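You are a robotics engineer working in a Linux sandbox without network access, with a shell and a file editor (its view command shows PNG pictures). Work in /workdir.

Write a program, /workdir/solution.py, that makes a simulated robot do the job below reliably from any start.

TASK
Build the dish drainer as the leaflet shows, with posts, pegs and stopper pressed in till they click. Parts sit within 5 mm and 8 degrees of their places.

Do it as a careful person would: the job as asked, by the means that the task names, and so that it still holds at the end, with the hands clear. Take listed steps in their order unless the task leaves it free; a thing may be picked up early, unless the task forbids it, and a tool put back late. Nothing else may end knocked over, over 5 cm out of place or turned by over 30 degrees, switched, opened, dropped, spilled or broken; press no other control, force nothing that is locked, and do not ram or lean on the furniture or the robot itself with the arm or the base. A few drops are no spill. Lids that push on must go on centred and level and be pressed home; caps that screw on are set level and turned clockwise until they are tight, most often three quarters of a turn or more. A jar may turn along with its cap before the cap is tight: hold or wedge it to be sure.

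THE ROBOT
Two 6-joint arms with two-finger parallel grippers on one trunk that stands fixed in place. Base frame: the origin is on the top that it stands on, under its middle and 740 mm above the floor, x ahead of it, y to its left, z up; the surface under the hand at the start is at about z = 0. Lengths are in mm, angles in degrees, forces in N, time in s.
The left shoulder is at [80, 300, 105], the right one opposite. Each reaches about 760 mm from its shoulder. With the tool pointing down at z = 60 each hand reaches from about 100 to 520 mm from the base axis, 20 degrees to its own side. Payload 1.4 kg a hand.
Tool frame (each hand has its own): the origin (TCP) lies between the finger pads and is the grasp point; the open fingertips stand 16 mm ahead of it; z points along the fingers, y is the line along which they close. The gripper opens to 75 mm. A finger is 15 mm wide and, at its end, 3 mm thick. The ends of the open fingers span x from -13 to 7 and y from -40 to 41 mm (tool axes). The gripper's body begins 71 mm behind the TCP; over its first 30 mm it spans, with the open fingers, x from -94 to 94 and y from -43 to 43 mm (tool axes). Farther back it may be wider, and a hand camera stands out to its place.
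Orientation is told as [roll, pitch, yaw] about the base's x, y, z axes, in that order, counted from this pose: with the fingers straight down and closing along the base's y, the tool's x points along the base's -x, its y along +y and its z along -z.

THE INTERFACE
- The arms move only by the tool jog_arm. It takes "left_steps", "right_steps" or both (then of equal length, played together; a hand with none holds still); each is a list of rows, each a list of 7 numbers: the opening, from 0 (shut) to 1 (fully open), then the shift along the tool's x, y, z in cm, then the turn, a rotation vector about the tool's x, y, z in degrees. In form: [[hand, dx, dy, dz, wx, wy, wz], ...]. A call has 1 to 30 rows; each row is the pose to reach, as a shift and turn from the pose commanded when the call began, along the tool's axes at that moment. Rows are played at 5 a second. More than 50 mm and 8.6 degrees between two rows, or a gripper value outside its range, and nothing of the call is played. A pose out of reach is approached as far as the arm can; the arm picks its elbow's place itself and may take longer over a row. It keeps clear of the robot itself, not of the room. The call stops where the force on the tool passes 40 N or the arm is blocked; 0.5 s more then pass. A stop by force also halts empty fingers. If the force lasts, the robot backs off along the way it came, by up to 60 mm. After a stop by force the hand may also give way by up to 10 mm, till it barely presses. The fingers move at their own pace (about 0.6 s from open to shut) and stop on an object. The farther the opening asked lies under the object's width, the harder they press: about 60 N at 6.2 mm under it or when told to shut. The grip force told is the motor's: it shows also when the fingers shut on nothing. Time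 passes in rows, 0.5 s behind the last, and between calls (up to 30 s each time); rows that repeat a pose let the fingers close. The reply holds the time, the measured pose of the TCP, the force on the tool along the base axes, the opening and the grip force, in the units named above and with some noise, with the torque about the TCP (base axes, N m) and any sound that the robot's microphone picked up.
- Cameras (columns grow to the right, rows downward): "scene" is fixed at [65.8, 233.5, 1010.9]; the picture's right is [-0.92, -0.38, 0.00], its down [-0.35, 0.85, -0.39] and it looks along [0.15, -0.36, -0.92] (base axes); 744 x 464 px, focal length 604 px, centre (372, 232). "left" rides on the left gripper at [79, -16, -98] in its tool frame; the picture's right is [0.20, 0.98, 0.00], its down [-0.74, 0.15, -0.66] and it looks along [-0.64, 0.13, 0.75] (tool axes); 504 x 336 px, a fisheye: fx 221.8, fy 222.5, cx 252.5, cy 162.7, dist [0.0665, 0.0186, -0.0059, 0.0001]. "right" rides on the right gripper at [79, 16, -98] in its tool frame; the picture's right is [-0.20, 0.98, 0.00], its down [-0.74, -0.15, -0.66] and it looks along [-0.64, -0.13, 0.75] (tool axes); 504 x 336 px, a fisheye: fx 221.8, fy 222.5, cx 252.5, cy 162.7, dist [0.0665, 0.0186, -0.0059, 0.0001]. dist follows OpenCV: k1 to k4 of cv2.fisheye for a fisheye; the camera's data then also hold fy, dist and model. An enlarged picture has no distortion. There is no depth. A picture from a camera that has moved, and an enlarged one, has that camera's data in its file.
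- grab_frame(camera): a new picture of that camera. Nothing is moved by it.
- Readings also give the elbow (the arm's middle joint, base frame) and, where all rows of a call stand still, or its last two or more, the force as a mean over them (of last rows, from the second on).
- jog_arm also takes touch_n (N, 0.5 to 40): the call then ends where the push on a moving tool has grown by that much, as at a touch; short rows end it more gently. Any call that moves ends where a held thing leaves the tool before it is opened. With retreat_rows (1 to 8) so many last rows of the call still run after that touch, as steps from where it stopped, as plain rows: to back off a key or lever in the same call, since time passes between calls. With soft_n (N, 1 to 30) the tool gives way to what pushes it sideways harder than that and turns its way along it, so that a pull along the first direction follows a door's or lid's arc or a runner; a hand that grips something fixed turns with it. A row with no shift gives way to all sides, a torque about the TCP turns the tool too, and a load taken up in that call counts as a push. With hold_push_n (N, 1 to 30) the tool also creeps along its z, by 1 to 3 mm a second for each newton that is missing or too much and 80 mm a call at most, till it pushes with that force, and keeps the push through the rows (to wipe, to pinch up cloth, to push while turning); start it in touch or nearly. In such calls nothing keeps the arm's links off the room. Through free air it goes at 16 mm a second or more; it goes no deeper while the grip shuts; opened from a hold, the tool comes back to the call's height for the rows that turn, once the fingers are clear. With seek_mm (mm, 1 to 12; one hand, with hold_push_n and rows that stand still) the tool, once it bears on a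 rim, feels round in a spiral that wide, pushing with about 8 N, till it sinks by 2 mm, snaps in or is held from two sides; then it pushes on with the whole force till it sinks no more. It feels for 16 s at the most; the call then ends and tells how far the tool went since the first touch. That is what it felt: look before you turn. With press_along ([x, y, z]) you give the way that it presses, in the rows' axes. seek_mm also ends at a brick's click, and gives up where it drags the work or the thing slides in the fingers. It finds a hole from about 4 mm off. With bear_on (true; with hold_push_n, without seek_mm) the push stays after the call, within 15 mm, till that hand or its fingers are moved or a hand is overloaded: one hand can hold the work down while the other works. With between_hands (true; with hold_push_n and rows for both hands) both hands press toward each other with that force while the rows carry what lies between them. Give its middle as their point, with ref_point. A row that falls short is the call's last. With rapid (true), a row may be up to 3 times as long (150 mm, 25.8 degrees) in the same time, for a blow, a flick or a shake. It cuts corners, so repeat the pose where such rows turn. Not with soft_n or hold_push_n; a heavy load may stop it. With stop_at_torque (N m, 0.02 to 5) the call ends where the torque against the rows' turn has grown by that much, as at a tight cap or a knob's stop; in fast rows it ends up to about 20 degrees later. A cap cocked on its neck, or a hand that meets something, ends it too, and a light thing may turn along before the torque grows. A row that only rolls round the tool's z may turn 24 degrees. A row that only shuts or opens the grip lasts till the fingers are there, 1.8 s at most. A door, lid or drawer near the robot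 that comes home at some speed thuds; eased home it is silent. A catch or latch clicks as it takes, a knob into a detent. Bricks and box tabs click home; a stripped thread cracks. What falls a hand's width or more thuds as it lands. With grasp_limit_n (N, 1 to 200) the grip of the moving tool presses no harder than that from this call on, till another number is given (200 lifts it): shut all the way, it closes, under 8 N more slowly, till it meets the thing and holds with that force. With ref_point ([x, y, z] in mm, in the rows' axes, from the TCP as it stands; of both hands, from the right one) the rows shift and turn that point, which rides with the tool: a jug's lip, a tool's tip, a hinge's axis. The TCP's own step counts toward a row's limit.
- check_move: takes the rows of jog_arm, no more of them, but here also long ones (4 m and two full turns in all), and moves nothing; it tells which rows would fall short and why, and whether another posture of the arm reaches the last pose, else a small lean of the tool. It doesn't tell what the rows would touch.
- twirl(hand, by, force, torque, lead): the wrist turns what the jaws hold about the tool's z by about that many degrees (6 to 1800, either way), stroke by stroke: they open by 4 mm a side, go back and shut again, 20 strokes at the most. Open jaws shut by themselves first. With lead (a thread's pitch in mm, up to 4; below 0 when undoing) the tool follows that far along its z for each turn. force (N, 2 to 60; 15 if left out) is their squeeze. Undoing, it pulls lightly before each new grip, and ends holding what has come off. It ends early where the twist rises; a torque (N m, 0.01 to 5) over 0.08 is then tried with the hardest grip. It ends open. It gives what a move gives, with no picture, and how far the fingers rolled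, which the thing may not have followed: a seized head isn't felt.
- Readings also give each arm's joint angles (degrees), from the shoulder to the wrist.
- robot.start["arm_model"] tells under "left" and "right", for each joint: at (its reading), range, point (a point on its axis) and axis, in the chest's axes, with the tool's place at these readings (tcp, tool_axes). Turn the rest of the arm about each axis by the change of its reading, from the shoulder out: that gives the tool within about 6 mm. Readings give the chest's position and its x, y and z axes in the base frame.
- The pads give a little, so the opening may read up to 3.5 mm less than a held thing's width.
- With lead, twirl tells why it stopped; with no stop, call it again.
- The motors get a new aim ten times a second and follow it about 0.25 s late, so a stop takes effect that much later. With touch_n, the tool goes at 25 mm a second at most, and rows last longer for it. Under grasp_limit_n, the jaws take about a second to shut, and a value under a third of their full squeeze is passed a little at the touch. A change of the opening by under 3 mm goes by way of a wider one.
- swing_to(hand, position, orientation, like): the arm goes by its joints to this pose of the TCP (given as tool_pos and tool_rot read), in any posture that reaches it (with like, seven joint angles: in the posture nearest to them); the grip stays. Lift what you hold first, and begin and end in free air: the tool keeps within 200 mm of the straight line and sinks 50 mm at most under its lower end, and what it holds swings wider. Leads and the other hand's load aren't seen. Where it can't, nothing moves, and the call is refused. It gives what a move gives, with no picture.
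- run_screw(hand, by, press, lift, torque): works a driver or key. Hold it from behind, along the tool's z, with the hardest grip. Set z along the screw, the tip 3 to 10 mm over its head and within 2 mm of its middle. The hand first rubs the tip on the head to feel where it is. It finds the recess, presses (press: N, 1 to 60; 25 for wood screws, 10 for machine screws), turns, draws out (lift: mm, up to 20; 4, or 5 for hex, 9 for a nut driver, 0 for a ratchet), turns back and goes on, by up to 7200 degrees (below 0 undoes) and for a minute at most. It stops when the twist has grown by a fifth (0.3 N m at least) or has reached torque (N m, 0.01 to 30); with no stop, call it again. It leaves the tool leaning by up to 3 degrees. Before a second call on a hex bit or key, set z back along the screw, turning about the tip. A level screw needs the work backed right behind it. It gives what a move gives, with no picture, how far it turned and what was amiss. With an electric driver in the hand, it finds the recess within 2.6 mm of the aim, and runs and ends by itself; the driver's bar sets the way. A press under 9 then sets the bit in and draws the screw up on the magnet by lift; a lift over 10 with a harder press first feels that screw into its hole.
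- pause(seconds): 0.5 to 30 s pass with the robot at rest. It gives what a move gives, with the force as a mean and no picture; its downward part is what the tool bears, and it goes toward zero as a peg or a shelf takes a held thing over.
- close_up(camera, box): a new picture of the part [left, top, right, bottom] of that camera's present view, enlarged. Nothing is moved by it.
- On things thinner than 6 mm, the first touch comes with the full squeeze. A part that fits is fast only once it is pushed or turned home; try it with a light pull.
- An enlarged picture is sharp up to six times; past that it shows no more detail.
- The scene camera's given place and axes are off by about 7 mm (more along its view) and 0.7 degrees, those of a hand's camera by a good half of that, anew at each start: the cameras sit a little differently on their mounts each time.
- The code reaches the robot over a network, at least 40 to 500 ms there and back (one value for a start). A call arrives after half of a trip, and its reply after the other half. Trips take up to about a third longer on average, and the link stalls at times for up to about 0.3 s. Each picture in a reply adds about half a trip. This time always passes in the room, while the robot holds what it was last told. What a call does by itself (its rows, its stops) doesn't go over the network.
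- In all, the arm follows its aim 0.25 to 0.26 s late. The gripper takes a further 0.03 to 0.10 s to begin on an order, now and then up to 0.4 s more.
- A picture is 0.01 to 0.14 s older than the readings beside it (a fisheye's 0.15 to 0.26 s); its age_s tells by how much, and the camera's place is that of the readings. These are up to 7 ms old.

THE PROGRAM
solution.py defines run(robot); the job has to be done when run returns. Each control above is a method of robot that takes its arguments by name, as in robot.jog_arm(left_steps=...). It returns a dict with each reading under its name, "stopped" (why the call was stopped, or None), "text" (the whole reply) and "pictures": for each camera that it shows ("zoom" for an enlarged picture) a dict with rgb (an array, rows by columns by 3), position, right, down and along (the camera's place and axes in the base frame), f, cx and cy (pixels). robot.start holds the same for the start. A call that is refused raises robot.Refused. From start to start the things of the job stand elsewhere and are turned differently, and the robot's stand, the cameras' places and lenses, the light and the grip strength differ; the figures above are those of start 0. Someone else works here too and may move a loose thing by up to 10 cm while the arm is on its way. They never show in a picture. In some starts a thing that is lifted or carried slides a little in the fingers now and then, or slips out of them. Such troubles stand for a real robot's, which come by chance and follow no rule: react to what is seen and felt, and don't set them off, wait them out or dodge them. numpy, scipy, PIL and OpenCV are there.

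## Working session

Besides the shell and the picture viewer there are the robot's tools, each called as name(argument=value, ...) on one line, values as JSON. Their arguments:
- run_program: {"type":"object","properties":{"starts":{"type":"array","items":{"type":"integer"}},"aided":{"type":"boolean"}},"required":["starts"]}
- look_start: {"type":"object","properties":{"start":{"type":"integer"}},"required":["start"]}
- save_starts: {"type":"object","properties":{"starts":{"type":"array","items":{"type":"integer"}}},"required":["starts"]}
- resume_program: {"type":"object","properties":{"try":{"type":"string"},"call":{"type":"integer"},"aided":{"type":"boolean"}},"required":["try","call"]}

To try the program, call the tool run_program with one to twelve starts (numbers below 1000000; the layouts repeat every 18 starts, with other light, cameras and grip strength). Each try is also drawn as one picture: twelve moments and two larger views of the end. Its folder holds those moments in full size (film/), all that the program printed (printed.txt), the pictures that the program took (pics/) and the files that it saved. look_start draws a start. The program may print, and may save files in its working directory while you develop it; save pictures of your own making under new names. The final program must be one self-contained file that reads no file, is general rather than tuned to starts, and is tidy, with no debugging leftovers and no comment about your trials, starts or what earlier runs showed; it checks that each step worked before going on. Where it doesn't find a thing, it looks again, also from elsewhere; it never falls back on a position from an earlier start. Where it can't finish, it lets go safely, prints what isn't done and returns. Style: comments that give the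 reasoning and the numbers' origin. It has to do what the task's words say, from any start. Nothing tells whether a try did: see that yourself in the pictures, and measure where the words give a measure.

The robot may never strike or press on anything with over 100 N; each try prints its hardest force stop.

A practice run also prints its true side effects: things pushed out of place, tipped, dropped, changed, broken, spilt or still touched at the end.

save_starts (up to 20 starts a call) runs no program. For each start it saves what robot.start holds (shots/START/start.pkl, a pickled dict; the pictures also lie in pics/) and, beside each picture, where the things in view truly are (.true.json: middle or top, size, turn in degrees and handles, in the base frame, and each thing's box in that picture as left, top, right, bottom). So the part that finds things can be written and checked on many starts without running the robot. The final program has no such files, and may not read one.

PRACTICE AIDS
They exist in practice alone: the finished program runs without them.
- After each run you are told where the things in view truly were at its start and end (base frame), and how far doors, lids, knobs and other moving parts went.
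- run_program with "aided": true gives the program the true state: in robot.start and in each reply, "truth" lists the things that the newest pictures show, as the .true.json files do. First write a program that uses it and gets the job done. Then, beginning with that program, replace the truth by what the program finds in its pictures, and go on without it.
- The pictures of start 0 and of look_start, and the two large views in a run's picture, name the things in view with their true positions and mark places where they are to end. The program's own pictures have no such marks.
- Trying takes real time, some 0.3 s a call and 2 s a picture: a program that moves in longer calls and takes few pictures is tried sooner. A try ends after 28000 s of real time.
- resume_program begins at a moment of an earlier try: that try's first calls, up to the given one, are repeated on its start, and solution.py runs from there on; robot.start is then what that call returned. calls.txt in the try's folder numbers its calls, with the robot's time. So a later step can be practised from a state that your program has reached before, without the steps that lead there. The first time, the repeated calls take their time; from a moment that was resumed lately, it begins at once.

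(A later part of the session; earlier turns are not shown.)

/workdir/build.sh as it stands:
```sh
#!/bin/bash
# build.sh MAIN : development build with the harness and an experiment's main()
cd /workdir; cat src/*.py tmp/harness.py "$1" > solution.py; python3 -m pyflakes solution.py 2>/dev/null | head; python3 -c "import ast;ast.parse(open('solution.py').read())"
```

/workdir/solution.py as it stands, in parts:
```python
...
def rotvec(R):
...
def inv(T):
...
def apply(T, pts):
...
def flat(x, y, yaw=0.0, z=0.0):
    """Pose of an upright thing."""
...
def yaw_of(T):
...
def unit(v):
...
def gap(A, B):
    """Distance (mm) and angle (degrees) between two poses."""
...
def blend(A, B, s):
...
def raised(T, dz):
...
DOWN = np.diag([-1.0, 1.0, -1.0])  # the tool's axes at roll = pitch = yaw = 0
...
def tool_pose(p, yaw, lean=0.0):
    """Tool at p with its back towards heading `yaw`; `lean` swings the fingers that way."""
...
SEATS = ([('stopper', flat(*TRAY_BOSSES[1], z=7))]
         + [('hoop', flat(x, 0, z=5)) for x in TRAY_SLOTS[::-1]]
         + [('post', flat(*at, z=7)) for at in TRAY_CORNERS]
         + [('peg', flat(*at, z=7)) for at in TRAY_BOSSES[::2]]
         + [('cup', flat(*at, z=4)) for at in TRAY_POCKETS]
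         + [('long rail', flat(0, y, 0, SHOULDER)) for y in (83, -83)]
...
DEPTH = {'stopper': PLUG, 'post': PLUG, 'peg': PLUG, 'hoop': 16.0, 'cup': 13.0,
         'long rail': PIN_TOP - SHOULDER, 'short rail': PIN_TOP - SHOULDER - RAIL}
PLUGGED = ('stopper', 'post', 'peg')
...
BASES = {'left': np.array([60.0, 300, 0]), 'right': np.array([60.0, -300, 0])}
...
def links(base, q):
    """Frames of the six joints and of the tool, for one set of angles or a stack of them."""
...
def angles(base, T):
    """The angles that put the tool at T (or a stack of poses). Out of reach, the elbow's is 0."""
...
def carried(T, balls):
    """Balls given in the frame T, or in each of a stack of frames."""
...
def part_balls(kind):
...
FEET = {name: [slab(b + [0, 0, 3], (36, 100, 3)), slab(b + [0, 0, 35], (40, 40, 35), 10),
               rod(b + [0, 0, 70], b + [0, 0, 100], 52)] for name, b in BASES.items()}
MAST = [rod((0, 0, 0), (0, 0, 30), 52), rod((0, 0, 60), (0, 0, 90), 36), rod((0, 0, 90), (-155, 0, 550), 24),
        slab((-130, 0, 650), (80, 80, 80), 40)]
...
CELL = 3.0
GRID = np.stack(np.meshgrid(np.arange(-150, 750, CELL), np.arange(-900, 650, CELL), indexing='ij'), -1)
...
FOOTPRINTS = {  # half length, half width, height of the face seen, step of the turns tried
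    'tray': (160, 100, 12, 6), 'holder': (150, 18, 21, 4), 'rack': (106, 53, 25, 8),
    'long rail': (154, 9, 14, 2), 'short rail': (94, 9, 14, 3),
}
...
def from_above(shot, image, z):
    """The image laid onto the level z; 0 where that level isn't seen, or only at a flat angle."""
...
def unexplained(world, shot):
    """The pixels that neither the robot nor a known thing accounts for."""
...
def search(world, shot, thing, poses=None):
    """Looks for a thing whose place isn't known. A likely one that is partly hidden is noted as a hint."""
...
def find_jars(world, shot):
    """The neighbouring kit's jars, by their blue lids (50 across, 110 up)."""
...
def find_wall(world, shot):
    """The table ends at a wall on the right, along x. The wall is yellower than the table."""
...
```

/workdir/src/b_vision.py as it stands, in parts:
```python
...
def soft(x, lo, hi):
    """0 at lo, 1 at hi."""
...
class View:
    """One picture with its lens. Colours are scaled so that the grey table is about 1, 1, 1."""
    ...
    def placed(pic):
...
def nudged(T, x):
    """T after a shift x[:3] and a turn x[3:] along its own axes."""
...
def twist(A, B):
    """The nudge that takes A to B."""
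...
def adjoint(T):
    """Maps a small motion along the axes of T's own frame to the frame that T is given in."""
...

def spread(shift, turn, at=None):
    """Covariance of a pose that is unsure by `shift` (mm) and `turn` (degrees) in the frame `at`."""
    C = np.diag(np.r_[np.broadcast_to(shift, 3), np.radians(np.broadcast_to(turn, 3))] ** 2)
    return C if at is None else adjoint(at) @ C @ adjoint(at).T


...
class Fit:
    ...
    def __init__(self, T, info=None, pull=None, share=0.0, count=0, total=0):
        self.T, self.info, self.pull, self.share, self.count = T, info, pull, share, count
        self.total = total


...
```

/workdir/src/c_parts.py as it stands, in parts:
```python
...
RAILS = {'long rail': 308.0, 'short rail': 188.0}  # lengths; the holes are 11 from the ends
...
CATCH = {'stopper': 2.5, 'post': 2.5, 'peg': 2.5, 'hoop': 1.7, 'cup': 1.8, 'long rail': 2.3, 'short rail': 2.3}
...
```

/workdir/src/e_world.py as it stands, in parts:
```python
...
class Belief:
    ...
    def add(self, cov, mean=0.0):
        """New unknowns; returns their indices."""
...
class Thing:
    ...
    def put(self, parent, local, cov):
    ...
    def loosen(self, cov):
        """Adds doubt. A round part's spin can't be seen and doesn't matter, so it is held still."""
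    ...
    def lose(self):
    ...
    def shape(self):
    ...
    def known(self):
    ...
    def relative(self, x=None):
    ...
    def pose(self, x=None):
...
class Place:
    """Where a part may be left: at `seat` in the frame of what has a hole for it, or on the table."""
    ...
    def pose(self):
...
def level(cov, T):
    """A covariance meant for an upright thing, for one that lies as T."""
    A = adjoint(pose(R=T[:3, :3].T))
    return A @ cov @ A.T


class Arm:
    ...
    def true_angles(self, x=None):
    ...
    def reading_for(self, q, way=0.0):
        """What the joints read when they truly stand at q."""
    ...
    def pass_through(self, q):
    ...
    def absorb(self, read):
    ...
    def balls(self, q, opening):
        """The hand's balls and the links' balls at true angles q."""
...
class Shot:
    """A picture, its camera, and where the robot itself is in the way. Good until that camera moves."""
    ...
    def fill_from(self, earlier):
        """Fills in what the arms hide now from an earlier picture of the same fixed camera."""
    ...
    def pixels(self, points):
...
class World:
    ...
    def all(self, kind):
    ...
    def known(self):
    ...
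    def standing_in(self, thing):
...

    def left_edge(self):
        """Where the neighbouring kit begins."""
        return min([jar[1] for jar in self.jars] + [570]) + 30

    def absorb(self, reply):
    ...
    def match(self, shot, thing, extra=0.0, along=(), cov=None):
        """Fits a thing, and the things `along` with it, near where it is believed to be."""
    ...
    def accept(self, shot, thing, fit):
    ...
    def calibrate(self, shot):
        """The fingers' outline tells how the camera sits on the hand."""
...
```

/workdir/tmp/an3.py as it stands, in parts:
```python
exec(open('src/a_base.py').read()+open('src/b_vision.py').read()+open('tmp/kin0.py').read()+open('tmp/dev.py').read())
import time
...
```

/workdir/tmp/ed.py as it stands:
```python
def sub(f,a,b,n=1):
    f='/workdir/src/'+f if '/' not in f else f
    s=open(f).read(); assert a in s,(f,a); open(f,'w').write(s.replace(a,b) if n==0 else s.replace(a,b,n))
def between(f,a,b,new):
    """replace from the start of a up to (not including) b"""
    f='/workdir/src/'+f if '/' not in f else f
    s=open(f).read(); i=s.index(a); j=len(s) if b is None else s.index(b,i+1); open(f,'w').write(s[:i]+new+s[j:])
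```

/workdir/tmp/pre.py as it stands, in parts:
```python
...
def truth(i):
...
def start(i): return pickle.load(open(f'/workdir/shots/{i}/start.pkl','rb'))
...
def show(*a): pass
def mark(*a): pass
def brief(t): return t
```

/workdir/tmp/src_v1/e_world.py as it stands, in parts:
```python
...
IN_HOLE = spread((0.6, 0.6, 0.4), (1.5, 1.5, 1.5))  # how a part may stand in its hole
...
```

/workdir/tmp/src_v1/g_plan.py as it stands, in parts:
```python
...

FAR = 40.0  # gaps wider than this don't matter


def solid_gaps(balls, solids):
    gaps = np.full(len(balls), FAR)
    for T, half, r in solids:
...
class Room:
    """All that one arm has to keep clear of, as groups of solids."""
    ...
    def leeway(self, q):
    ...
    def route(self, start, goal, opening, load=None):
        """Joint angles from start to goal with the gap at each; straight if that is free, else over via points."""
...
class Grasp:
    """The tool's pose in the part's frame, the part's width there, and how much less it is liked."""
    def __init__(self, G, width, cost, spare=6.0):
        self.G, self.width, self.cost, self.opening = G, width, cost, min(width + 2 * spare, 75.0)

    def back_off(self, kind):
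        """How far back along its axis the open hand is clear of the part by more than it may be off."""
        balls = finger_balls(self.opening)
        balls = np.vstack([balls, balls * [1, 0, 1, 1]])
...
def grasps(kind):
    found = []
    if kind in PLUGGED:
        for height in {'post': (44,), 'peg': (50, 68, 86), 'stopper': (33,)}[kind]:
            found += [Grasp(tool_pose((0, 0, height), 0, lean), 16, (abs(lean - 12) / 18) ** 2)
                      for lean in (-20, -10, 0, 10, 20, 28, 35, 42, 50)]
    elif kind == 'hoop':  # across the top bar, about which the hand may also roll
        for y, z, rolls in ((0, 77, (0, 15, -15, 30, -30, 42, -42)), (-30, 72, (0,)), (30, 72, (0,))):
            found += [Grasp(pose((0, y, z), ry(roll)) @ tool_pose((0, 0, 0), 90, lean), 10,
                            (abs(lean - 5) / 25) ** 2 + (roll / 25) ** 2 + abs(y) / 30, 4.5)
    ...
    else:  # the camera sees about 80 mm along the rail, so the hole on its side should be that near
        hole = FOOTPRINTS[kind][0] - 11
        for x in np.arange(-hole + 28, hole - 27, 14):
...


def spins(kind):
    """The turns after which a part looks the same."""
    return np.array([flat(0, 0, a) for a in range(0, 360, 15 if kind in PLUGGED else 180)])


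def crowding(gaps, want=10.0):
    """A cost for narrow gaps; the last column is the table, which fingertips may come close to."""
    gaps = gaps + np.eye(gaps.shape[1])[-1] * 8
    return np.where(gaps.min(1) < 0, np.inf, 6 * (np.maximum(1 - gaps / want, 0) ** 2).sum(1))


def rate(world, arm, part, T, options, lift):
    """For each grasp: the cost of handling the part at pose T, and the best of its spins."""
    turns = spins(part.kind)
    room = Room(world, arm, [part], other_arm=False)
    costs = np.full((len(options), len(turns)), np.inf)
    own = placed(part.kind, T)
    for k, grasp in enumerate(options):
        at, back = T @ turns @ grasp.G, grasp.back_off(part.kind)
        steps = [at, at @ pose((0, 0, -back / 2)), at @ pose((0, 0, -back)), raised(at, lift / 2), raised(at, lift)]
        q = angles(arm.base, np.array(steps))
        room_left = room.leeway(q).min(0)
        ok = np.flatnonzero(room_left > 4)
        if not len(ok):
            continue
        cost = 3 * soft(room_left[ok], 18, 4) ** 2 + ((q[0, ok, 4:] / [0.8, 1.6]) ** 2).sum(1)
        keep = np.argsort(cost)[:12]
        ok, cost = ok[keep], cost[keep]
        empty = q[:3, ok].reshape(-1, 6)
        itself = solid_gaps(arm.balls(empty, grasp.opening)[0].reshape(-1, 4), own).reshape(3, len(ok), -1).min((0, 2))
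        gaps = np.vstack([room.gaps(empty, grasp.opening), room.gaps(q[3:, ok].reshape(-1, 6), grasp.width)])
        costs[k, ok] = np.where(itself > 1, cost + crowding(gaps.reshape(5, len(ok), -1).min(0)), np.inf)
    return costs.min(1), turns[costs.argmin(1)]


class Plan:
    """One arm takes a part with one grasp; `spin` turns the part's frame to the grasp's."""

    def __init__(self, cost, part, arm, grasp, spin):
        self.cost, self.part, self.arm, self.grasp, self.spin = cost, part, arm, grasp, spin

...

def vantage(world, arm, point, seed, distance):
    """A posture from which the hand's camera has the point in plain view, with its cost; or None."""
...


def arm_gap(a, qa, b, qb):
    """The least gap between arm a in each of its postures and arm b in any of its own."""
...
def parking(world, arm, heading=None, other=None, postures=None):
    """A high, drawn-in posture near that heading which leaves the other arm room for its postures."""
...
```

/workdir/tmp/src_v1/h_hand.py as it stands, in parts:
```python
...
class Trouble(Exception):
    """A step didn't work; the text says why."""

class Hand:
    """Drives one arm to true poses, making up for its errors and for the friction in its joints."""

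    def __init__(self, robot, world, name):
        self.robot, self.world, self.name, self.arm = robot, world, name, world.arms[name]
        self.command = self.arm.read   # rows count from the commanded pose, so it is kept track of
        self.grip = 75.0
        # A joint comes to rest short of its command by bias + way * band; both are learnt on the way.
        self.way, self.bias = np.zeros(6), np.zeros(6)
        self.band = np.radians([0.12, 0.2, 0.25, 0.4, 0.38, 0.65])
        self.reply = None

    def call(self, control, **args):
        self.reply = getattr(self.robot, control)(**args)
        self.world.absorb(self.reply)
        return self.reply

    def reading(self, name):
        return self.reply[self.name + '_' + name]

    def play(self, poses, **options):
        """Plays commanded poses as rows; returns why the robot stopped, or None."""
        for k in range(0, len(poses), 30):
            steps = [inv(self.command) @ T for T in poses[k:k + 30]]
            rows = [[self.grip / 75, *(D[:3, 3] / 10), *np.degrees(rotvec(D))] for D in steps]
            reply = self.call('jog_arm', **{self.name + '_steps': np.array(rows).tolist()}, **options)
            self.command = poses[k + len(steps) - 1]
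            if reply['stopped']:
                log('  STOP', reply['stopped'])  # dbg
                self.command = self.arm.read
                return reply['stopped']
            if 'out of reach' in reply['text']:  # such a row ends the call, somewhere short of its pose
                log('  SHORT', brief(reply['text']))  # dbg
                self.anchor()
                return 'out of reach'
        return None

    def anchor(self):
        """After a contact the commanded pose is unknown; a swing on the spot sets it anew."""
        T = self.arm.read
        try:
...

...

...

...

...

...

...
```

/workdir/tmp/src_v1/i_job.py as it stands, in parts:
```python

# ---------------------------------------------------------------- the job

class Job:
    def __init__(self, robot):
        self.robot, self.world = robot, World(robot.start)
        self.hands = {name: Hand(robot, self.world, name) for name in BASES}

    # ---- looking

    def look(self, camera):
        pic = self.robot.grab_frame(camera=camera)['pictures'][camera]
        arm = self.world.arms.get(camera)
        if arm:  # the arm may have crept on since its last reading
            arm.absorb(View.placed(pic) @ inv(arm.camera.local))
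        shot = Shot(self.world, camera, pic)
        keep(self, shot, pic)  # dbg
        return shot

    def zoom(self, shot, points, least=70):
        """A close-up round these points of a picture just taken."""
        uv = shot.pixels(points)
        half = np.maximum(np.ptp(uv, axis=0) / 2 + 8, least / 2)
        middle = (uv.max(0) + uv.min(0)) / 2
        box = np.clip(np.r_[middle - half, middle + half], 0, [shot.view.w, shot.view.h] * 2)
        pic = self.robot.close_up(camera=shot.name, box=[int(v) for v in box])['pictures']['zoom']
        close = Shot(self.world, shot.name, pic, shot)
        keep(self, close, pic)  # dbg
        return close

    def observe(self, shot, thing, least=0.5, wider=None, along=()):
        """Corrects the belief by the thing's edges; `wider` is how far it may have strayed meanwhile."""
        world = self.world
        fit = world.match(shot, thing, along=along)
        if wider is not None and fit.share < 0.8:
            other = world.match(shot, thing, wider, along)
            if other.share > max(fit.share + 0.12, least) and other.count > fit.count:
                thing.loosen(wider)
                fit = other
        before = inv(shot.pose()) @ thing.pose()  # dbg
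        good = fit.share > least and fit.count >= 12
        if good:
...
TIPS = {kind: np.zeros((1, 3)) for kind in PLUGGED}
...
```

```bash
cd /workdir; cat > tmp/e1.py <<'EOF'
exec(open('/workdir/tmp/ed.py').read())
# ---- planner
sub('g_plan.py','hole = FOOTPRINTS[kind][0] - 11','hole = TIPS[kind][0, 0]')
between('g_plan.py','def spins(kind):','def vantage(','''def spins(kind):
    """The turns after which a part looks the same."""
    return np.array([flat(0, 0, a) for a in range(0, 360, 15 if kind in PLUGGED else 180)])


def crowding(gaps, least):
    """A cost for gaps under 10 mm. The last column is the table, which fingertips may come close to."""
    eased = gaps + np.eye(gaps.shape[1])[-1] * 8
    return np.where(gaps.min(1) < least, np.inf, 6 * (np.maximum(1 - eased / 10, 0) ** 2).sum(1))


def rate(world, arm, part, T, options, lift, ease=0.0):
    """For each grasp: the cost of handling the part at pose T, and the best of its spins.

    With `ease`, gaps (mm) and joint leeway (degrees) may be that much less than a plan asks for.
    """
    turns = spins(part.kind)
    room = Room(world, arm, [part], other_arm=False)
    costs = np.full((len(options), len(turns)), np.inf)
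    own = placed(part.kind, T)
    for k, grasp in enumerate(options):
        at, back = T @ turns @ grasp.G, grasp.back_off(part.kind)
        steps = [at, at @ pose((0, 0, -back / 2)), at @ pose((0, 0, -back)), raised(at, lift / 2), raised(at, lift)]
        q = angles(arm.base, np.array(steps))
        room_left = room.leeway(q).min(0)
        ok = np.flatnonzero(room_left > 4 - ease)
        if not len(ok):
            continue
        cost = 3 * soft(room_left[ok], 18, 4) ** 2 + ((q[0, ok, 4:] / [0.8, 1.6]) ** 2).sum(1)
        keep = np.argsort(cost)[:12]
        ok, cost = ok[keep], cost[keep]
        empty = q[:3, ok].reshape(-1, 6)
        itself = solid_gaps(arm.balls(empty, grasp.opening)[0].reshape(-1, 4), own).reshape(3, len(ok), -1).min((0, 2))
        gaps = np.vstack([room.gaps(empty, grasp.opening), room.gaps(q[3:, ok].reshape(-1, 6), grasp.width)])
        cost += crowding(gaps.reshape(5, len(ok), -1).min(0), 0.5 - ease)
        costs[k, ok] = np.where(itself > 1 - ease, cost, np.inf)
    return costs.min(1), turns[costs.argmin(1)]


class Plan:
    """One arm takes a part with one grasp; `spin` turns the part's frame to the grasp's."""

    def __init__(self, cost, part, arm, grasp, spin):
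        self.cost, self.part, self.arm, self.grasp, self.spin = cost, part, arm, grasp, spin


def lift_of(part):
    """How far a part has to rise to be clear of its hole, or of what it rests on."""
    return 12 + (DEPTH[part.kind] if isinstance(part.parent, Thing) else 10)


def rate_putting(world, arm, part, place, options, ease=0.0):
    early = EARLY.get(part.kind, 0.0)
    return rate(world, arm, part, raised(place.pose(), early), options, place.depth(part.kind) + HOVER - early, ease)


def plan_transfer(world, part, place):
    """The cheapest plan over both arms and all grasps that can leave the part at that place, or None."""
    best = None
    for arm in world.arms.values():
        options = grasps(part.kind)
        taking, turns = rate(world, arm, part, part.pose(), options, lift_of(part))
        able = np.flatnonzero(np.isfinite(taking))
        if not len(able):
            continue
        putting, _ = rate_putting(world, arm, part, place, [options[k] for k in able])
        total = taking[able] + putting + [options[k].cost for k in able]
        k = int(total.argmin())
        if np.isfinite(total[k]) and (best is None or total[k] < best.cost):
            best = Plan(float(total[k]), part, arm, options[able[k]], turns[able[k]])
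    return best


''')
sub('g_plan.py','''FAR = 40.0  # gaps wider than this don't matter
''','''FAR = 40.0    # gaps wider than this don't matter
HOVER = 14.0  # a part arrives this far above its hole
# A rail is let go a little above its seat, since the fingertips reach almost to its underside.
EARLY = {'long rail': 1.0, 'short rail': 4.5}
''')
# ---- hand
between('h_hand.py','class Hand:',None,'''class Hand:
    """Drives one arm to true poses, making up for its errors and for the friction in its joints."""

    RUN_UP = np.radians([0.5, 0.35, 0.5, 0.8, 0.9, 1.2])  # more than each joint's friction and play

    def __init__(self, robot, world, name):
        self.robot, self.world, self.name, self.arm = robot, world, name, world.arms[name]
        self.command = self.arm.read   # rows count from the commanded pose, so it is kept track of
        self.grip, self.grasp = 75.0, None
        # A joint comes to rest short of its command by bias + way * band; both are learnt on the way.
        self.way, self.bias = np.zeros(6), np.zeros(6)
        self.band = np.radians([0.12, 0.2, 0.25, 0.4, 0.38, 0.6])
        self.reply = robot.start

    def call(self, control, **args):
        self.reply = getattr(self.robot, control)(**args)
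        self.world.absorb(self.reply)
        return self.reply

    def force(self):
        return np.array(self.reply[self.name + '_ft_force'])

    def play(self, poses, **options):
        """Plays commanded poses as rows; returns why the robot stopped, or None."""
        for k in range(0, len(poses), 30):
            steps = [inv(self.command) @ T for T in poses[k:k + 30]]
            rows = [[self.grip / 75, *(D[:3, 3] / 10), *np.degrees(rotvec(D))] for D in steps]
            reply = self.call('jog_arm', **{self.name + '_steps': np.array(rows).tolist()}, **options)
            stopped = reply['stopped'] or ('out of reach' if 'out of reach' in reply['text'] else None)
            self.command = poses[k + len(steps) - 1]
            if stopped and not options:
                log('  STOP', brief(reply['text']))  # dbg
                self.anchor()
            self.check_load()
            if stopped:
                return stopped
        return None

    def check_load(self):
        """Shut fingers that have lost their part close by its width."""
        part = self.arm.held
        if part and self.grip == 0 and self.arm.opening < max(self.grasp.width - 6, 0.6):
            self.arm.held = None
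            part.lose()
            raise Trouble('the %s slipped out of the fingers' % part.kind)

    def anchor(self):
        """After a push or a stop the commanded pose is unknown; a swing on the spot sets it anew."""
        T = self.arm.read
        try:
            self.call('swing_to', hand=self.name, position=T[:3, 3].tolist(),
                      orientation=Rotation.from_matrix(T[:3, :3] @ DOWN).as_euler('xyz', degrees=True).tolist(),
                      like=list(self.reply[self.name + '_joint angles']))
        except self.robot.Refused as why:
            log('  swing refused', why)  # dbg
        self.command = T

    def follow(self, path, rest=4):
        """Goes through true postures, one a row, and comes to rest at the last."""
        arm, poses, goals = self.arm, [], []
        last, moved = arm.true_angles(), np.zeros(6, bool)
        for q in path:
            going = np.abs(q - last) > math.radians(0.03)
            self.way, last, moved = np.where(going, np.sign(q - last), self.way), np.where(going, q, last), moved | going
            goals.append(arm.reading_for(q, self.way))
            aim = goals[-1] + self.bias + self.way * self.band
            T = links(arm.base, aim)[6]
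            before = poses[-1] if poses else self.command
            shift, turn = gap(before, T)
            n = int(max(shift / 45, turn / 8)) + 1  # a row may be 50 mm and 8.6 degrees
            poses += [blend(before, T, (k + 1) / n) for k in range(n)]
        if len(goals) > 2:
            arm.pass_through(goals[len(goals) // 2])
            arm.pass_through(goals[-1] - self.way * math.radians(0.3) * moved)
        stopped = self.play(poses + poses[-1:] * rest)
        if stopped:
            raise Trouble(stopped)
        if rest >= 4 and np.linalg.norm(self.force()) < 5:  # in touch, the lag tells nothing about friction
            surprise = np.clip(goals[-1] - arm.q, -0.01, 0.01) * moved
            self.bias += 0.35 * surprise
            self.band = np.clip(self.band + 0.2 * self.way * surprise, 0.0005, 0.025)
        if rest >= 4: log('   lag', np.degrees(goals[-1] - arm.q), self.way * moved, 'band', np.degrees(self.band), 'bias', np.degrees(self.bias), self.force())  # dbg

    def straight(self, A, B, step):
        """True postures along the straight line from A to B, both included."""
        shift, turn = gap(A, B)
        n = int(max(shift, 3 * turn) / step) + 1
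        path = angles(self.arm.base, np.array([blend(A, B, k / n) for k in range(n + 1)]))
        if leeway(self.arm.reading_for(path[1:])).min() < -3:
            raise Trouble('out of reach')
        return path

    def line(self, T, step=10.0, rest=4):
        self.follow(self.straight(self.arm.pose(), T, step)[1:], rest)

    def approach(self, A, B, step=8.0):
        """Goes to A and on to B. Friction holds a joint short of its aim, so each gets a run-up from a known side."""
        path = self.straight(A, B, min(step, 0.6 * gap(A, B)[0]))
        travel = path[-1] - path[0]
        way = np.where(travel < -0.25 * self.RUN_UP, -1, 1)
        path[:2] -= np.outer([1, 0.5], way * np.maximum(self.RUN_UP - way * travel, 0))
        self.follow([*self.straight(self.arm.pose(), A, 12)[1:-1], path[0], *path])

    def rise(self, height):
        """Lifts the hand to that height by the shoulder, which works from any posture."""
        q, T = self.arm.true_angles(), self.arm.pose()
        turn = (height - T[2, 3]) / np.linalg.norm((T[:3, 3] - self.arm.base)[:2])
        if turn > 0:
            self.follow(np.linspace(q, q - np.eye(6)[1] * turn, int((height - T[2, 3]) / 15) + 2)[1:], rest=0)

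    def load(self):
        part = self.arm.held
        return None if part is None else carried(part.relative(), part_balls(part.kind))

    def travel(self, goal, rest=4):
        """Moves to the true posture `goal` round all that is in the way, more slowly where it is tight."""
        arm = self.arm
        legs = Room(self.world, arm).route(arm.true_angles(), goal, max(self.grip, arm.opening), self.load())
        if legs is None:
            raise Trouble('no free way for the %s arm' % self.name)
        path = []
        for q, gaps in legs:
            T = links(arm.base, q)[6]
            pace = np.clip(0.9 * np.array([gaps[max(k - 6, 0):k + 8].min() for k in range(len(q))]), 10, 36)
            rows = [max(d / v, a / 7, 60 * np.abs(b).max() / 8)
                    for (d, a), v, b in zip(map(gap, T, T[1:]), pace, np.diff(q, axis=0))]
            clock = np.r_[0, np.cumsum(rows)]
            ticks = np.linspace(0, clock[-1], int(clock[-1]) + 2)[1:]
            path += list(np.stack([np.interp(ticks, clock, q[:, j]) for j in range(6)], 1))
            path += path[-1:] * (2 if gaps[-1] < FAR else 0)  # the arm trails its command and would cut the corner
        self.follow(path, rest)

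    def push(self, force, rows=10, **options):
        """Presses truly straight down with that force; tells whether a click was heard."""
        arm = self.arm
        lower = arm.reading_for(angles(arm.base, raised(arm.pose(), -12)), arm.way)
        down = unit(self.command[:3, :3].T @ (links(arm.base, lower)[6] - arm.read)[:3, 3])
        self.play([self.command] * rows, hold_push_n=force, press_along=down.tolist(), **options)
        return 'snap' in self.reply['text'] or 'click' in self.reply['text']

    def fingers(self, opening):
        self.grip = opening
        self.play([self.command] * 2)
''')
# ---- world
sub('e_world.py','''    def left_edge(self):''','''    def occupant(self, seat):
        """The part that sits at that place of the tray, or None."""
        return next((t for t in self.standing_in(self.tray) if gap(t.local, seat)[0] < 1), None)

    def left_edge(self):''')
sub('b_vision.py','''        self.T, self.info, self.pull, self.share, self.count = T, info, pull, share, count
        self.total = total
''','''        self.T, self.info, self.pull = T, info, pull
        self.share, self.count, self.total = share, count, total

    def shows(self, least=0.45):
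        return self.share > least and self.count >= 10

    def denies(self):
        """Enough of the body should be in sight, and it isn't."""
        return self.share < 0.3 and self.total >= 20
''')
open('/workdir/src/i_job.py','w').write('''

# ---------------------------------------------------------------- the job

NUDGED = spread((1.5, 1.5, 0.1), (0.05, 0.05, 0.5))  # how far a thing shifts as it is worked on
STRAYED = spread((7, 7, 2), (0.5, 0.5, 4))           # how far round its place a picture is searched
GRIPPED = spread((0.7, 0.4, 0.9), (2.0, 0.5, 0.6))   # a part in the fingers, in the tool's axes
SLID = spread((4, 1, 5), (3, 8, 2))                  # the same, if it has slid


class Job:
    def __init__(self, robot):
        self.robot, self.world = robot, World(robot.start)
        self.hands = {name: Hand(robot, self.world, name) for name in BASES}

    # ---- looking

    def look(self, camera):
        pic = self.robot.grab_frame(camera=camera)['pictures'][camera]
        arm = self.world.arms.get(camera)
        if arm:  # the arm may have crept on since its last reading
            arm.absorb(View.placed(pic) @ inv(arm.camera.local))
        shot = Shot(self.world, camera, pic)
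        keep(self, shot, pic)  # dbg
        return shot

    def zoom(self, shot, points, least=70):
        """A close-up round these points of a picture just taken."""
        uv = shot.pixels(points)
        half = np.maximum(np.ptp(uv, axis=0) / 2 + 8, least / 2)
        middle = (uv.max(0) + uv.min(0)) / 2
        box = np.clip(np.r_[middle - half, middle + half], 0, [shot.view.w, shot.view.h] * 2)
        pic = self.robot.close_up(camera=shot.name, box=[int(v) for v in box])['pictures']['zoom']
        close = Shot(self.world, shot.name, pic, shot)
        keep(self, close, pic)  # dbg
        return close

    def observe(self, shot, thing, wider=None, along=(), least=0.45):
        """Corrects the belief by the thing's edges; `wider` is how far it may have strayed meanwhile."""
        world = self.world
        fit = world.match(shot, thing, along=along)
        if wider is not None and (fit.share < 0.75 or thing.kind in RAILS):
            other = world.match(shot, thing, wider, along)
            # A rail that has shifted lengthwise still matches in all but its ends.
            needed = 0.05 if thing.kind in RAILS else 0.12
            if other.share > max(fit.share + needed, least) and other.count > fit.count + 3:
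                log('  WIDER', thing.kind, round(fit.share, 2), fit.count)  # dbg
                thing.loosen(wider)
                fit = other
        before = inv(shot.pose()) @ thing.pose()  # dbg
        if fit.shows(least):
            world.accept(shot, thing, fit)
        log('  see', shot.name, thing.kind, round(fit.share, 2), fit.count, twist(before, fit.T) * [1, 1, 1, 57, 57, 57], thing.pose()[:3, 3], fit.shows(least))  # dbg
        return fit

    def in_sight(self, shot, thing):
        corners = np.vstack(thing.shape.pieces)
        return shot.shows(apply(thing.pose(), np.vstack([corners, (corners + corners.mean(0)) / 2]))).mean()

    def review(self, shot, but=(), reach=2000.0):
        """Notices which of the loose things within reach of the camera have been moved."""
        world = self.world
        for thing in world.loose():
            if (thing.known and thing is not world.leaflet and thing not in but
                    and gap(thing.pose(), shot.pose())[0] < reach and self.in_sight(shot, thing) > 0.6):
                along = world.standing_in(thing)
                fit = world.match(shot, thing, along=along)
                log('  review', shot.name, thing.kind, round(fit.share, 2), fit.total)  # dbg
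                if fit.share < 0.45 and self.observe(shot, thing, level(STRAYED, thing.pose()), along, 0.6).denies():
                    log('  LOST', thing.kind)  # dbg
                    thing.lose()

    def take_stock(self, shot):
        """Corrects the known things by this picture, and looks for the others in it."""
        world = self.world
        for thing in world.loose():
            if thing.known and thing is not world.leaflet and self.in_sight(shot, thing) > 0.4:
                self.observe(shot, thing, along=world.standing_in(thing), least=0.5)
        find_jars(world, shot)
        failed = set()
        for thing in world.loose():
            # The leaflet is found by the tray, and its pictures could pass for the smaller parts.
            needs = {'leaflet': world.tray, 'stopper': world.leaflet, 'short rail': world.leaflet}.get(thing.kind)
            if not thing.known and (needs is None or needs.known) and thing.kind not in failed:
                if not search(world, shot, thing):
                    failed.add(thing.kind)
        show(self, shot)  # dbg

    def missing(self):
        return [t.kind for t in self.world.loose() if not t.known]

    def other(self, hand):
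        return next(h for h in self.hands.values() if h is not hand)

    def go(self, hand, q):
        """Travels to a posture, with the other arm out of the way."""
        arm, other = hand.arm, self.other(hand)
        way = np.linspace(arm.true_angles(), q, 5)
        if arm_gap(other.arm, other.arm.true_angles()[None], arm, way)[0] < 70:
            other.travel(parking(self.world, other.arm, None, arm, way), rest=0)
        hand.travel(q)

    def view(self, point, seed=0, distance=380.0, hands=None):
        """A picture of that point from whichever free hand gets the better view; None if neither gets there."""
        options = [(vantage(self.world, hand.arm, point, seed, distance), hand)
                   for hand in hands or self.hands.values() if hand.arm.held is None]
        for _, q, hand in sorted([(*found, hand) for found, hand in options if found], key=lambda option: option[0]):
            try:
                self.go(hand, q)
                return self.look(hand.name)
            except Trouble as why:
                log(' view failed', why)  # dbg
        return None

    def look_round(self, scene):
        """Takes stock in a scene picture, then looks from above where least was seen till nothing is missing."""
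        world = self.world
        x, y = GRID[..., 0], GRID[..., 1]
        doubt, shot = np.ones(x.shape), scene
        for turn in range(14):
            if shot:
                self.take_stock(shot)
                close = 1.0 if shot is scene else np.linalg.norm(GRID - shot.pose()[:2, 3], axis=-1) < 330
                doubt *= 1 - 0.9 * close * from_above(shot, unexplained(world, shot), 10)
            if not self.missing():
                return
            sought = max((t for t in world.loose() if not t.known), key=lambda t: t.hint[0])
            left = min([jar[1] for jar in world.jars] + [380])
            free = (x > -40) & (x < 560) & (y > (world.wall or -700) + 10) & (y < left)
            cells = np.c_[GRID[free], np.full(free.sum(), 10.0), np.zeros(free.sum())]
            solids = FEET['left'] + FEET['right'] + MAST + [s for t in world.known() for s in placed(t.kind, t.pose())]
            free[free] = solid_gaps(cells, solids) > 5
            likely = 1.0 if sought.last is None else 0.02 + np.exp(-((GRID - sought.last[:2, 3]) ** 2).sum(-1) / 150 ** 2)
            blurred = cv2.GaussianBlur(doubt * free * likely, (0, 0), 40 / CELL)
            at = np.r_[GRID[np.unravel_index((blurred * free).argmax(), x.shape)], 10]
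            if sought.hint[1] is not None and turn % 3 != 2:
                at, sought.hint = sought.hint[1], (0.0, None)
            log(' look at', at, self.missing())  # dbg
            doubt *= 1 - 0.6 * (np.linalg.norm(GRID - at[:2], axis=-1) < 70)
            shot = self.view(at, turn)
        raise Trouble('not found: ' + ', '.join(self.missing()))

    def overview(self, scene=None):
        """A scene picture of the whole table: the arms step aside twice."""
        for headings in ((40, 70), (-10, -50)):
            for hand, heading in zip(self.hands.values(), headings):
                hand.travel(parking(self.world, hand.arm, heading), rest=0)
            shot = self.look('scene')
            scene = shot.fill_from(scene) if scene else shot
        return scene

    def survey(self):
        world = self.world
        for name in BASES:
            world.calibrate(Shot(world, name, self.robot.start['pictures'][name]))
        scene = Shot(world, 'scene', self.robot.start['pictures']['scene'])
        find_wall(world, scene)
        for hand in self.hands.values():  # up and back, before anything is known of what stands round the hands
            arm = hand.arm
            hand.line(raised(arm.pose(), 25), step=25, rest=0)
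            hand.line(pose(arm.base) @ tool_pose((280, 0, 220), 0, 22), step=25, rest=0)
        scene = self.overview(scene)
        find_wall(world, scene)
        self.look_round(scene)
        # Each arm's errors are learnt from a safe height before it goes down.
        for name, thing in (('left', world.holder), ('right', world.tray)):
            shot = self.view(thing.pose()[:3, 3] - [30, 0, 0], hands=[self.hands[name]])
            if shot:
                self.take_stock(shot)

    # ---- handling one part

    def sight(self, hand, part):
        """Measures a part that stands in front of the hand, and what it stands in."""
        shot, board = self.look(hand.name), part.parent
        if board:
            board.loosen(NUDGED)
            if self.observe(shot, board, STRAYED, self.world.standing_in(board), 0.4).denies():
                board.lose()
                raise Trouble('the %s has been moved' % board.kind)
        else:
            part.loosen(level(NUDGED, part.pose()))
        fit = self.observe(shot, part, None if board else level(STRAYED, part.pose()))
        self.review(shot, [part, board], 300)
        show(self, shot)  # dbg
        if not fit.shows():
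            part.lose()
        if self.missing():
            raise Trouble('not where it was: ' + ', '.join(self.missing()))

    def take(self, plan):
        part, grasp, arm = plan.part, plan.grasp, plan.arm
        hand, back = self.hands[arm.name], grasp.back_off(part.kind)

        def at(short=0.0):
            return part.pose() @ plan.spin @ grasp.G @ pose((0, 0, -short))

        hand.grip = grasp.opening
        self.go(hand, angles(arm.base, at(back)))
        for _ in range(3):
            self.sight(hand, part)
            log(' pre', twist(arm.pose(), at(back)) * [1, 1, 1, 57, 57, 57])  # dbg
            shift, turn = gap(arm.pose(), at(back))
            if shift < 7 and turn < 3:
                break
            hand.line(at(back))
        for turn in range(3):
            hand.approach(at(back - 2), at())
            off = twist(arm.pose(), at())
            log(' at', off * [1, 1, 1, 57, 57, 57], hand.force())  # dbg
            if np.abs(off[:3] / [2.5, 1.6, 2.0]).max() < 1 + 0.3 * turn:
                break
        lift = lift_of(part)
        hand.fingers(0.0)
        off = twist(arm.pose(), at())
        log(' shut', arm.opening, off * [1, 1, 1, 57, 57, 57], hand.force())  # dbg
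        if not max(grasp.width - 5, 0.6) < arm.opening < grasp.width + 3:  # the pads give by up to 3.5 mm
            hand.fingers(max(grasp.opening, min(arm.opening + 8, 75)))
            hand.line(at(back), rest=0)
            part.lose()
            raise Trouble('the fingers missed the ' + part.kind)
        # The pads centre and square what they grip; only a hoop can swing round its bar.
        held = nudged(np.eye(4), off * [1, 0, 1, part.kind == 'hoop', 1, 0]) @ inv(grasp.G)
        part.put(arm, held, moved_to(GRIPPED, inv(held)))
        arm.held, hand.grasp = part, grasp
        hand.line(raised(arm.pose(), lift), rest=0)

    def measure(self, hand, place):
        """Measures the held part, and what it is to go into, in one picture."""
        shot, part = self.look(hand.name), hand.arm.held
        fit = self.observe(shot, part, moved_to(SLID, inv(part.relative())))
        if place.parent and self.observe(shot, place.parent, STRAYED, least=0.4).denies():
            place.parent.lose()
            raise Trouble('the %s has been moved' % place.parent.kind)
        show(self, shot)  # dbg
        return fit

    def set_in(self, hand, place):
        world, arm, part = self.world, hand.arm, hand.arm.held
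        kind, depth = part.kind, place.depth(part.kind)
        grasp = hand.grasp.moved(inv(part.relative()))
        costs, turns = rate_putting(world, arm, part, place, [grasp], ease=3.0)
        log(' put cost', costs)  # dbg
        if not np.isfinite(costs[0]):
            raise Trouble('no room to set in the ' + kind)
        place = Place(place.parent, place.seat @ turns[0])

        def at(height):
            return raised(place.pose(), height) @ inv(part.relative())

        def misses():
            """Where each of the part's feet or holes is, seen from its seat."""
            return apply(inv(place.pose()) @ part.pose(), TIPS[kind]) - TIPS[kind]

        self.go(hand, angles(arm.base, at(depth + HOVER)))
        for attempt in range(4):
            place.parent.loosen(NUDGED)
            part.loosen(moved_to(0.3 * GRIPPED, inv(part.relative())))
            self.measure(hand, place)
            log(' tips', np.round(misses(), 1).tolist())  # dbg
            for turn in range(4):
                hand.approach(at(depth + HOVER), at(depth + 4))
                log(' aim ', np.round(misses(), 1).tolist())  # dbg
                self.measure(hand, place)
                log(' tips', np.round(misses(), 1).tolist())  # dbg
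                if np.linalg.norm(misses()[:, :2], axis=1).max() < (0.6 + 0.1 * turn) * CATCH[kind]:
                    break
            if kind in RAILS:
                hand.line(at(EARLY[kind]), step=6)
                self.measure(hand, place)
                home = misses()[:, 2].max() < EARLY[kind] + 5
            else:
                force = 22 if kind in PLUGGED else 6
                click = hand.push(force)
                log(' pushed', np.round(misses(), 1).tolist(), hand.force(), click)  # dbg
                if attempt and not click and misses()[:, 2].max() > depth / 2:
                    click = hand.push(force, seek_mm=5)
                if kind in PLUGGED and not click and misses()[:, 2].max() < depth / 2:
                    click = hand.push(30)
                home = click if kind in PLUGGED else misses()[:, 2].max() < 4
            log(' in', np.round(misses(), 1).tolist(), hand.force(), home)  # dbg
            if home:
                break
            self.measure(hand, place)
            log(' stuck', np.round(misses(), 1).tolist())  # dbg
            hand.anchor()
            hand.line(raised(arm.pose(), depth + HOVER - misses()[:, 2].min()))
        else:
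            raise Trouble('the %s does not go in' % kind)
        hand.fingers(grasp.opening)
        part.put(place.parent, place.seat, IN_HOLE[kind])
        arm.held = None
        if kind not in RAILS:
            hand.anchor()
        hand.line(arm.pose() @ pose((0, 0, -grasp.back_off(kind))))
        shot = self.look(hand.name)
        place.parent.loosen(NUDGED)
        self.observe(shot, place.parent, STRAYED, least=0.4)
        fit = self.observe(shot, part, spread(4, 4), least=0.4)
        show(self, shot)  # dbg
        log(' seated', twist(place.seat, part.relative()) * [1, 1, 1, 57, 57, 57])  # dbg

    def choose(self, kind, place):
        """A plan for one of the parts of that kind: a stray one first, else the first of a row."""
        world = self.world
        parts = [p for p in world.all(kind) if p.parent is not world.tray]
        loose = [p for p in parts if p.parent is None]
        for group in [loose] + [[p] for p in parts if p not in loose]:
            plans = [plan for plan in (plan_transfer(world, p, place) for p in group) if plan]
            if plans:
                return min(plans, key=lambda plan: plan.cost)
        raise Trouble('no way to take the ' + kind)

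    def loaded(self):
        return next((hand for hand in self.hands.values() if hand.arm.held), None)

    def mount(self, kind, seat):
        world, place = self.world, Place(self.world.tray, seat)
        for attempt in range(3):
            try:
                if not self.loaded():
                    shot = self.look('scene')
                    self.review(shot)
                    show(self, shot)  # dbg
                if self.missing():
                    for hand in self.hands.values():
                        hand.rise(170)
                    self.look_round(self.overview())
                if not self.loaded():
                    plan = self.choose(kind, place)
                    log('PLAN', kind, plan.arm.name, round(plan.cost, 1), plan.grasp.G[:3, 3], plan.grasp.G[:3, 2], plan.part.pose()[:3, 3])  # dbg
                    self.take(plan)
                self.set_in(self.loaded(), place)
                return
            except Trouble as why:
                log('TROUBLE', why); mark(self, 'trouble')  # dbg
        raise Trouble('the %s could not be mounted' % kind)
''')
sub('b_vision.py','''def spread(shift, turn, at=None):
    """Covariance of a pose that is unsure by `shift` (mm) and `turn` (degrees) in the frame `at`."""
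    C = np.diag(np.r_[np.broadcast_to(shift, 3), np.radians(np.broadcast_to(turn, 3))] ** 2)
    return C if at is None else adjoint(at) @ C @ adjoint(at).T
''','''def spread(shift, turn):
    """Covariance of a pose that is unsure by `shift` (mm) and `turn` (degrees)."""
    return np.diag(np.r_[np.broadcast_to(shift, 3), np.radians(np.broadcast_to(turn, 3))] ** 2)


def moved_to(cov, T):
    """A covariance along the axes of T's own frame, for the frame that T is given in."""
    return adjoint(T) @ cov @ adjoint(T).T
''')
sub('e_world.py','''    A = adjoint(pose(R=T[:3, :3].T))
    return A @ cov @ A.T
''','''    return moved_to(cov, pose(R=T[:3, :3].T))
''')
sub('g_plan.py','''        self.G, self.width, self.cost, self.opening = G, width, cost, min(width + 2 * spare, 75.0)
''','''        self.G, self.width, self.cost, self.opening = G, width, cost, min(width + 2 * spare, 75.0)

    def moved(self, G):
        return Grasp(G, self.width, self.cost, (self.opening - self.width) / 2)
''')
EOF
python3 tmp/e1.py
cat > tmp/m3.py <<'EOF'
def main(robot):
    job=Job(robot); job.survey(); mark(job,'surveyed')
    for t in job.world.loose(): log(t.kind,t.pose()[:3,3],yaw_of(t.pose()))
    for k,(kind,seat) in enumerate(SEATS):
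        job.mount(kind,seat); mark(job,'done %d %s'%(k,kind))
EOF
./build.sh tmp/m3.py; python3 -m pyflakes solution.py 2>&1 | head
cat > tmp/t5.py <<'EOF'
# regression of the finder on the start scene pictures
exec(open('/workdir/tmp/pre.py').read())
log=lambda *a:None
import time
names={'tray':'drip tray','cup':'cutlery cup','long rail':'long rail','short rail':'short rail','hoop':'plate hoop','post':'corner post'}
for i in map(int,sys.argv[1:]) if sys.argv[1:] else range(18):
    s=start(i); rb=types.SimpleNamespace(start=s); job=Job(rb); w=job.world; t0=time.time()
    sh=Shot(w,'scene',s['pictures']['scene']); find_wall(w,sh); job.take_stock(sh); T=truth(i); bad=[]
    for t in w.known():
        if t.kind in names:
            d=min([np.linalg.norm(np.array(x['centre'][:2])-t.pose()[:2,3]) for x in T if x['name']==names[t.kind]]+[999])
            if d>35: bad.append((t.kind,round(d)))
    st=w.all('stopper')[0]
    print(i,'missing',job.missing(),'far',bad,'stopper',st.known and st.pose()[:2,3],'wall',w.wall,round(time.time()-t0,1),flush=True)
EOF
python3 tmp/t5.py
```

```text
python3.13: No module named pyflakes
0 missing ['rack'] far [('post', 38)] stopper [260.41  84.27] wall -486.0 8.6
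1 missing ['rack', 'cup', 'cup', 'stopper'] far [('post', 41)] stopper False wall -492.0 6.7
2 missing ['rack', 'long rail', 'long rail', 'cup'] far [('post', 39)] stopper [ 98.27 -29.63] wall -616.5 6.7
3 missing ['long rail', 'long rail'] far [('post', 46)] stopper [ 209.84 -152.02] wall -738.0 6.7
4 missing ['tray', 'leaflet', 'long rail', 'long rail', 'short rail', 'short rail', 'stopper'] far [('post', 40)] stopper False wall -732.0 4.9
5 missing ['rack', 'long rail', 'short rail', 'cup', 'cup', 'stopper'] far [] stopper False wall -666.0 7.7
6 missing ['cup', 'cup', 'stopper'] far [('post', 42)] stopper False wall -666.0 8.2
7 missing ['long rail', 'long rail'] far [('post', 43)] stopper [317.39 132.78] wall -586.5 6.9
8 missing ['holder', 'cup'] far [] stopper [ 462.3  -267.43] wall -426.0 8.6
9 missing ['tray', 'leaflet', 'long rail', 'long rail', 'short rail', 'short rail', 'stopper'] far [('post', 56)] stopper False wall -594.0 5.1
10 missing ['rack'] far [('post', 42)] stopper [178.81  79.09] wall -448.5 7.5
11 missing ['rack', 'long rail', 'cup'] far [('post', 36)] stopper [ 108.36 -155.8 ] wall -715.5 7.5
12 missing ['rack', 'cup', 'stopper'] far [('post', 44)] stopper False wall -492.0 6.8
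13 missing ['rack', 'long rail', 'long rail', 'cup'] far [('post', 47)] stopper [ 212.  -260.2] wall -690.0 6.4
14 missing ['holder', 'rack'] far [] stopper [121.41 104.95] wall -441.0 8.2
15 missing ['tray', 'leaflet', 'long rail', 'long rail', 'short rail', 'short rail', 'stopper'] far [('post', 45)] stopper False wall -703.5 5.1
16 missing ['tray', 'leaflet', 'long rail', 'long rail', 'short rail', 'short rail', 'stopper'] far [('post', 42)] stopper False wall -700.5 4.5
17 missing ['long rail', 'long rail'] far [] stopper [477.22  64.5 ] wall -672.0 6.6
```

```bash
cd /workdir; ./build.sh tmp/m3.py
python3 - <<'EOF'
import ast,builtins
src=open('/workdir/solution.py').read(); t=ast.parse(src)
names={n.id for n in ast.walk(t) if isinstance(n,ast.Name) and isinstance(n.ctx,ast.Store)}|{n.name for n in ast.walk(t) if isinstance(n,(ast.FunctionDef,ast.ClassDef))}|{a.arg for n in ast.walk(t) if isinstance(n,ast.arguments) for a in n.args+n.kwonlyargs+[x for x in (n.vararg,n.kwarg) if x]}|{(a.asname or a.name).split('.')[0] for n in ast.walk(t) if isinstance(n,(ast.Import,ast.ImportFrom)) for a in n.names}|{n.name for n in ast.walk(t) if isinstance(n,ast.ExceptHandler)}
print({n.id for n in ast.walk(t) if isinstance(n,ast.Name)}-names-set(dir(builtins)))
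EOF
grep -n "spread(.*,.*,.*inv\|spread(.*grasp.G" src/*.py; python3 -c "
import pickle;s=pickle.load(open('/workdir/shots/0/start.pkl','rb'));print([k for k in s])"
```

```text
set()
['stopped', 'text', 't', 'left_tool_pos', 'left_tool_rot', 'left_ft_force', 'left_wrist_torque', 'left_grip_width', 'left_grasp_force', 'left_joint angles', 'left_elbow', 'right_tool_pos', 'right_tool_rot', 'right_ft_force', 'right_wrist_torque', 'right_grip_width', 'right_grasp_force', 'right_joint angles', 'right_elbow', 'chest position', 'chest axes', 'pictures', 'arm_model']
```

run_program(starts=[0], aided=true)

```text
start 0: the program ran to its end; ended at 3 s after 2 calls; force stops 0; side effects: none; picture: runs/015_start0/film.png
truly, at the start (base frame, mm): drip tray middle [406.0, -110.0, 11.0], turned -93.0 degrees; plate hoop middle [303.0, -387.0, 47.0], turned 8.0 degrees; plate hoop middle [339.0, -382.0, 47.0], turned 8.0 degrees; plate hoop middle [375.0, -377.0, 47.0], turned 8.0 degrees; plate hoop middle [410.0, -372.0, 47.0], turned 8.0 degrees; plate hoop middle [446.0, -367.0, 47.0], turned 8.0 degrees; plate hoop middle [482.0, -362.0, 47.0], turned 8.0 degrees; cutlery cup middle [122.0, -25.0, 40.0], turned -28.0 degrees; cutlery cup middle [116.0, -112.0, 40.0], turned -62.0 degrees; long rail middle [231.0, -123.0, 7.0], turned -90.0 degrees; short rail middle [414.0, 89.0, 7.0], turned -6.0 degrees; long rail middle [267.0, -110.0, 7.0], turned -90.0 degrees; short rail middle [396.0, 134.0, 7.0], turned 0.0 degrees; corner post middle [230.0, 187.0, 50.0], turned 94.0 degrees; corner post middle [274.0, 190.0, 50.0], turned 94.0 degrees; corner post middle [318.0, 193.0, 50.0], turned 94.0 degrees
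truly, at the end (base frame, mm): drip tray middle [406.0, -110.0, 11.0], turned -93.0 degrees; plate hoop middle [303.0, -387.0, 47.0], turned 8.0 degrees; plate hoop middle [339.0, -382.0, 47.0], turned 8.0 degrees; plate hoop middle [375.0, -377.0, 47.0], turned 8.0 degrees; plate hoop middle [410.0, -372.0, 47.0], turned 8.0 degrees; plate hoop middle [446.0, -367.0, 47.0], turned 8.0 degrees; plate hoop middle [482.0, -362.0, 47.0], turned 8.0 degrees; cutlery cup middle [122.0, -25.0, 40.0], turned -28.0 degrees; cutlery cup middle [116.0, -112.0, 40.0], turned -62.0 degrees; long rail middle [231.0, -123.0, 7.0], turned -90.0 degrees; short rail middle [414.0, 89.0, 7.0], turned -6.0 degrees; long rail middle [267.0, -110.0, 7.0], turned -90.0 degrees; short rail middle [396.0, 134.0, 7.0], turned 0.0 degrees; corner post middle [230.0, 187.0, 50.0], turned 94.0 degrees; corner post middle [274.0, 190.0, 50.0], turned 94.0 degrees; corner post middle [318.0, 193.0, 50.0], turned 94.0 degrees
, in run
    try: main(spy)
         ~~~~^^^^^
  File "solution.py", line 2142, in main
    job=Job(robot); job.survey(); mark(job,'surveyed')
                    ~~~~~~~~~~^^
  File "solution.py", line 1895, in survey
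    hand.line(raised(arm.pose(), 25), step=25, rest=0)
    ~~~~~~~~~^^^^^^^^^^^^^^^^^^^^^^^^^^^^^^^^^^^^^^^^^
  File "solution.py", line 1686, in line
    self.follow(self.straight(self.arm.pose(), T, step)[1:], rest)
    ~~~~~~~~~~~^^^^^^^^^^^^^^^^^^^^^^^^^^^^^^^^^^^^^^^^^^^^^^^^^^^
  File "solution.py", line 1669, in follow
    raise Trouble(stopped)
sol.Trouble: out of reach
```

```bash
cd /workdir; cat > tmp/e2.py <<'EOF'
exec(open('/workdir/tmp/ed.py').read())
between('i_job.py','        for hand in self.hands.values():  # up and back','        scene = self.overview(scene)','''        for hand in self.hands.values():  # up, before anything is known of what stands round the hands
            hand.rise(190)
''')
EOF
python3 tmp/e2.py; ./build.sh tmp/m3.py
```

```text
(no output)
```

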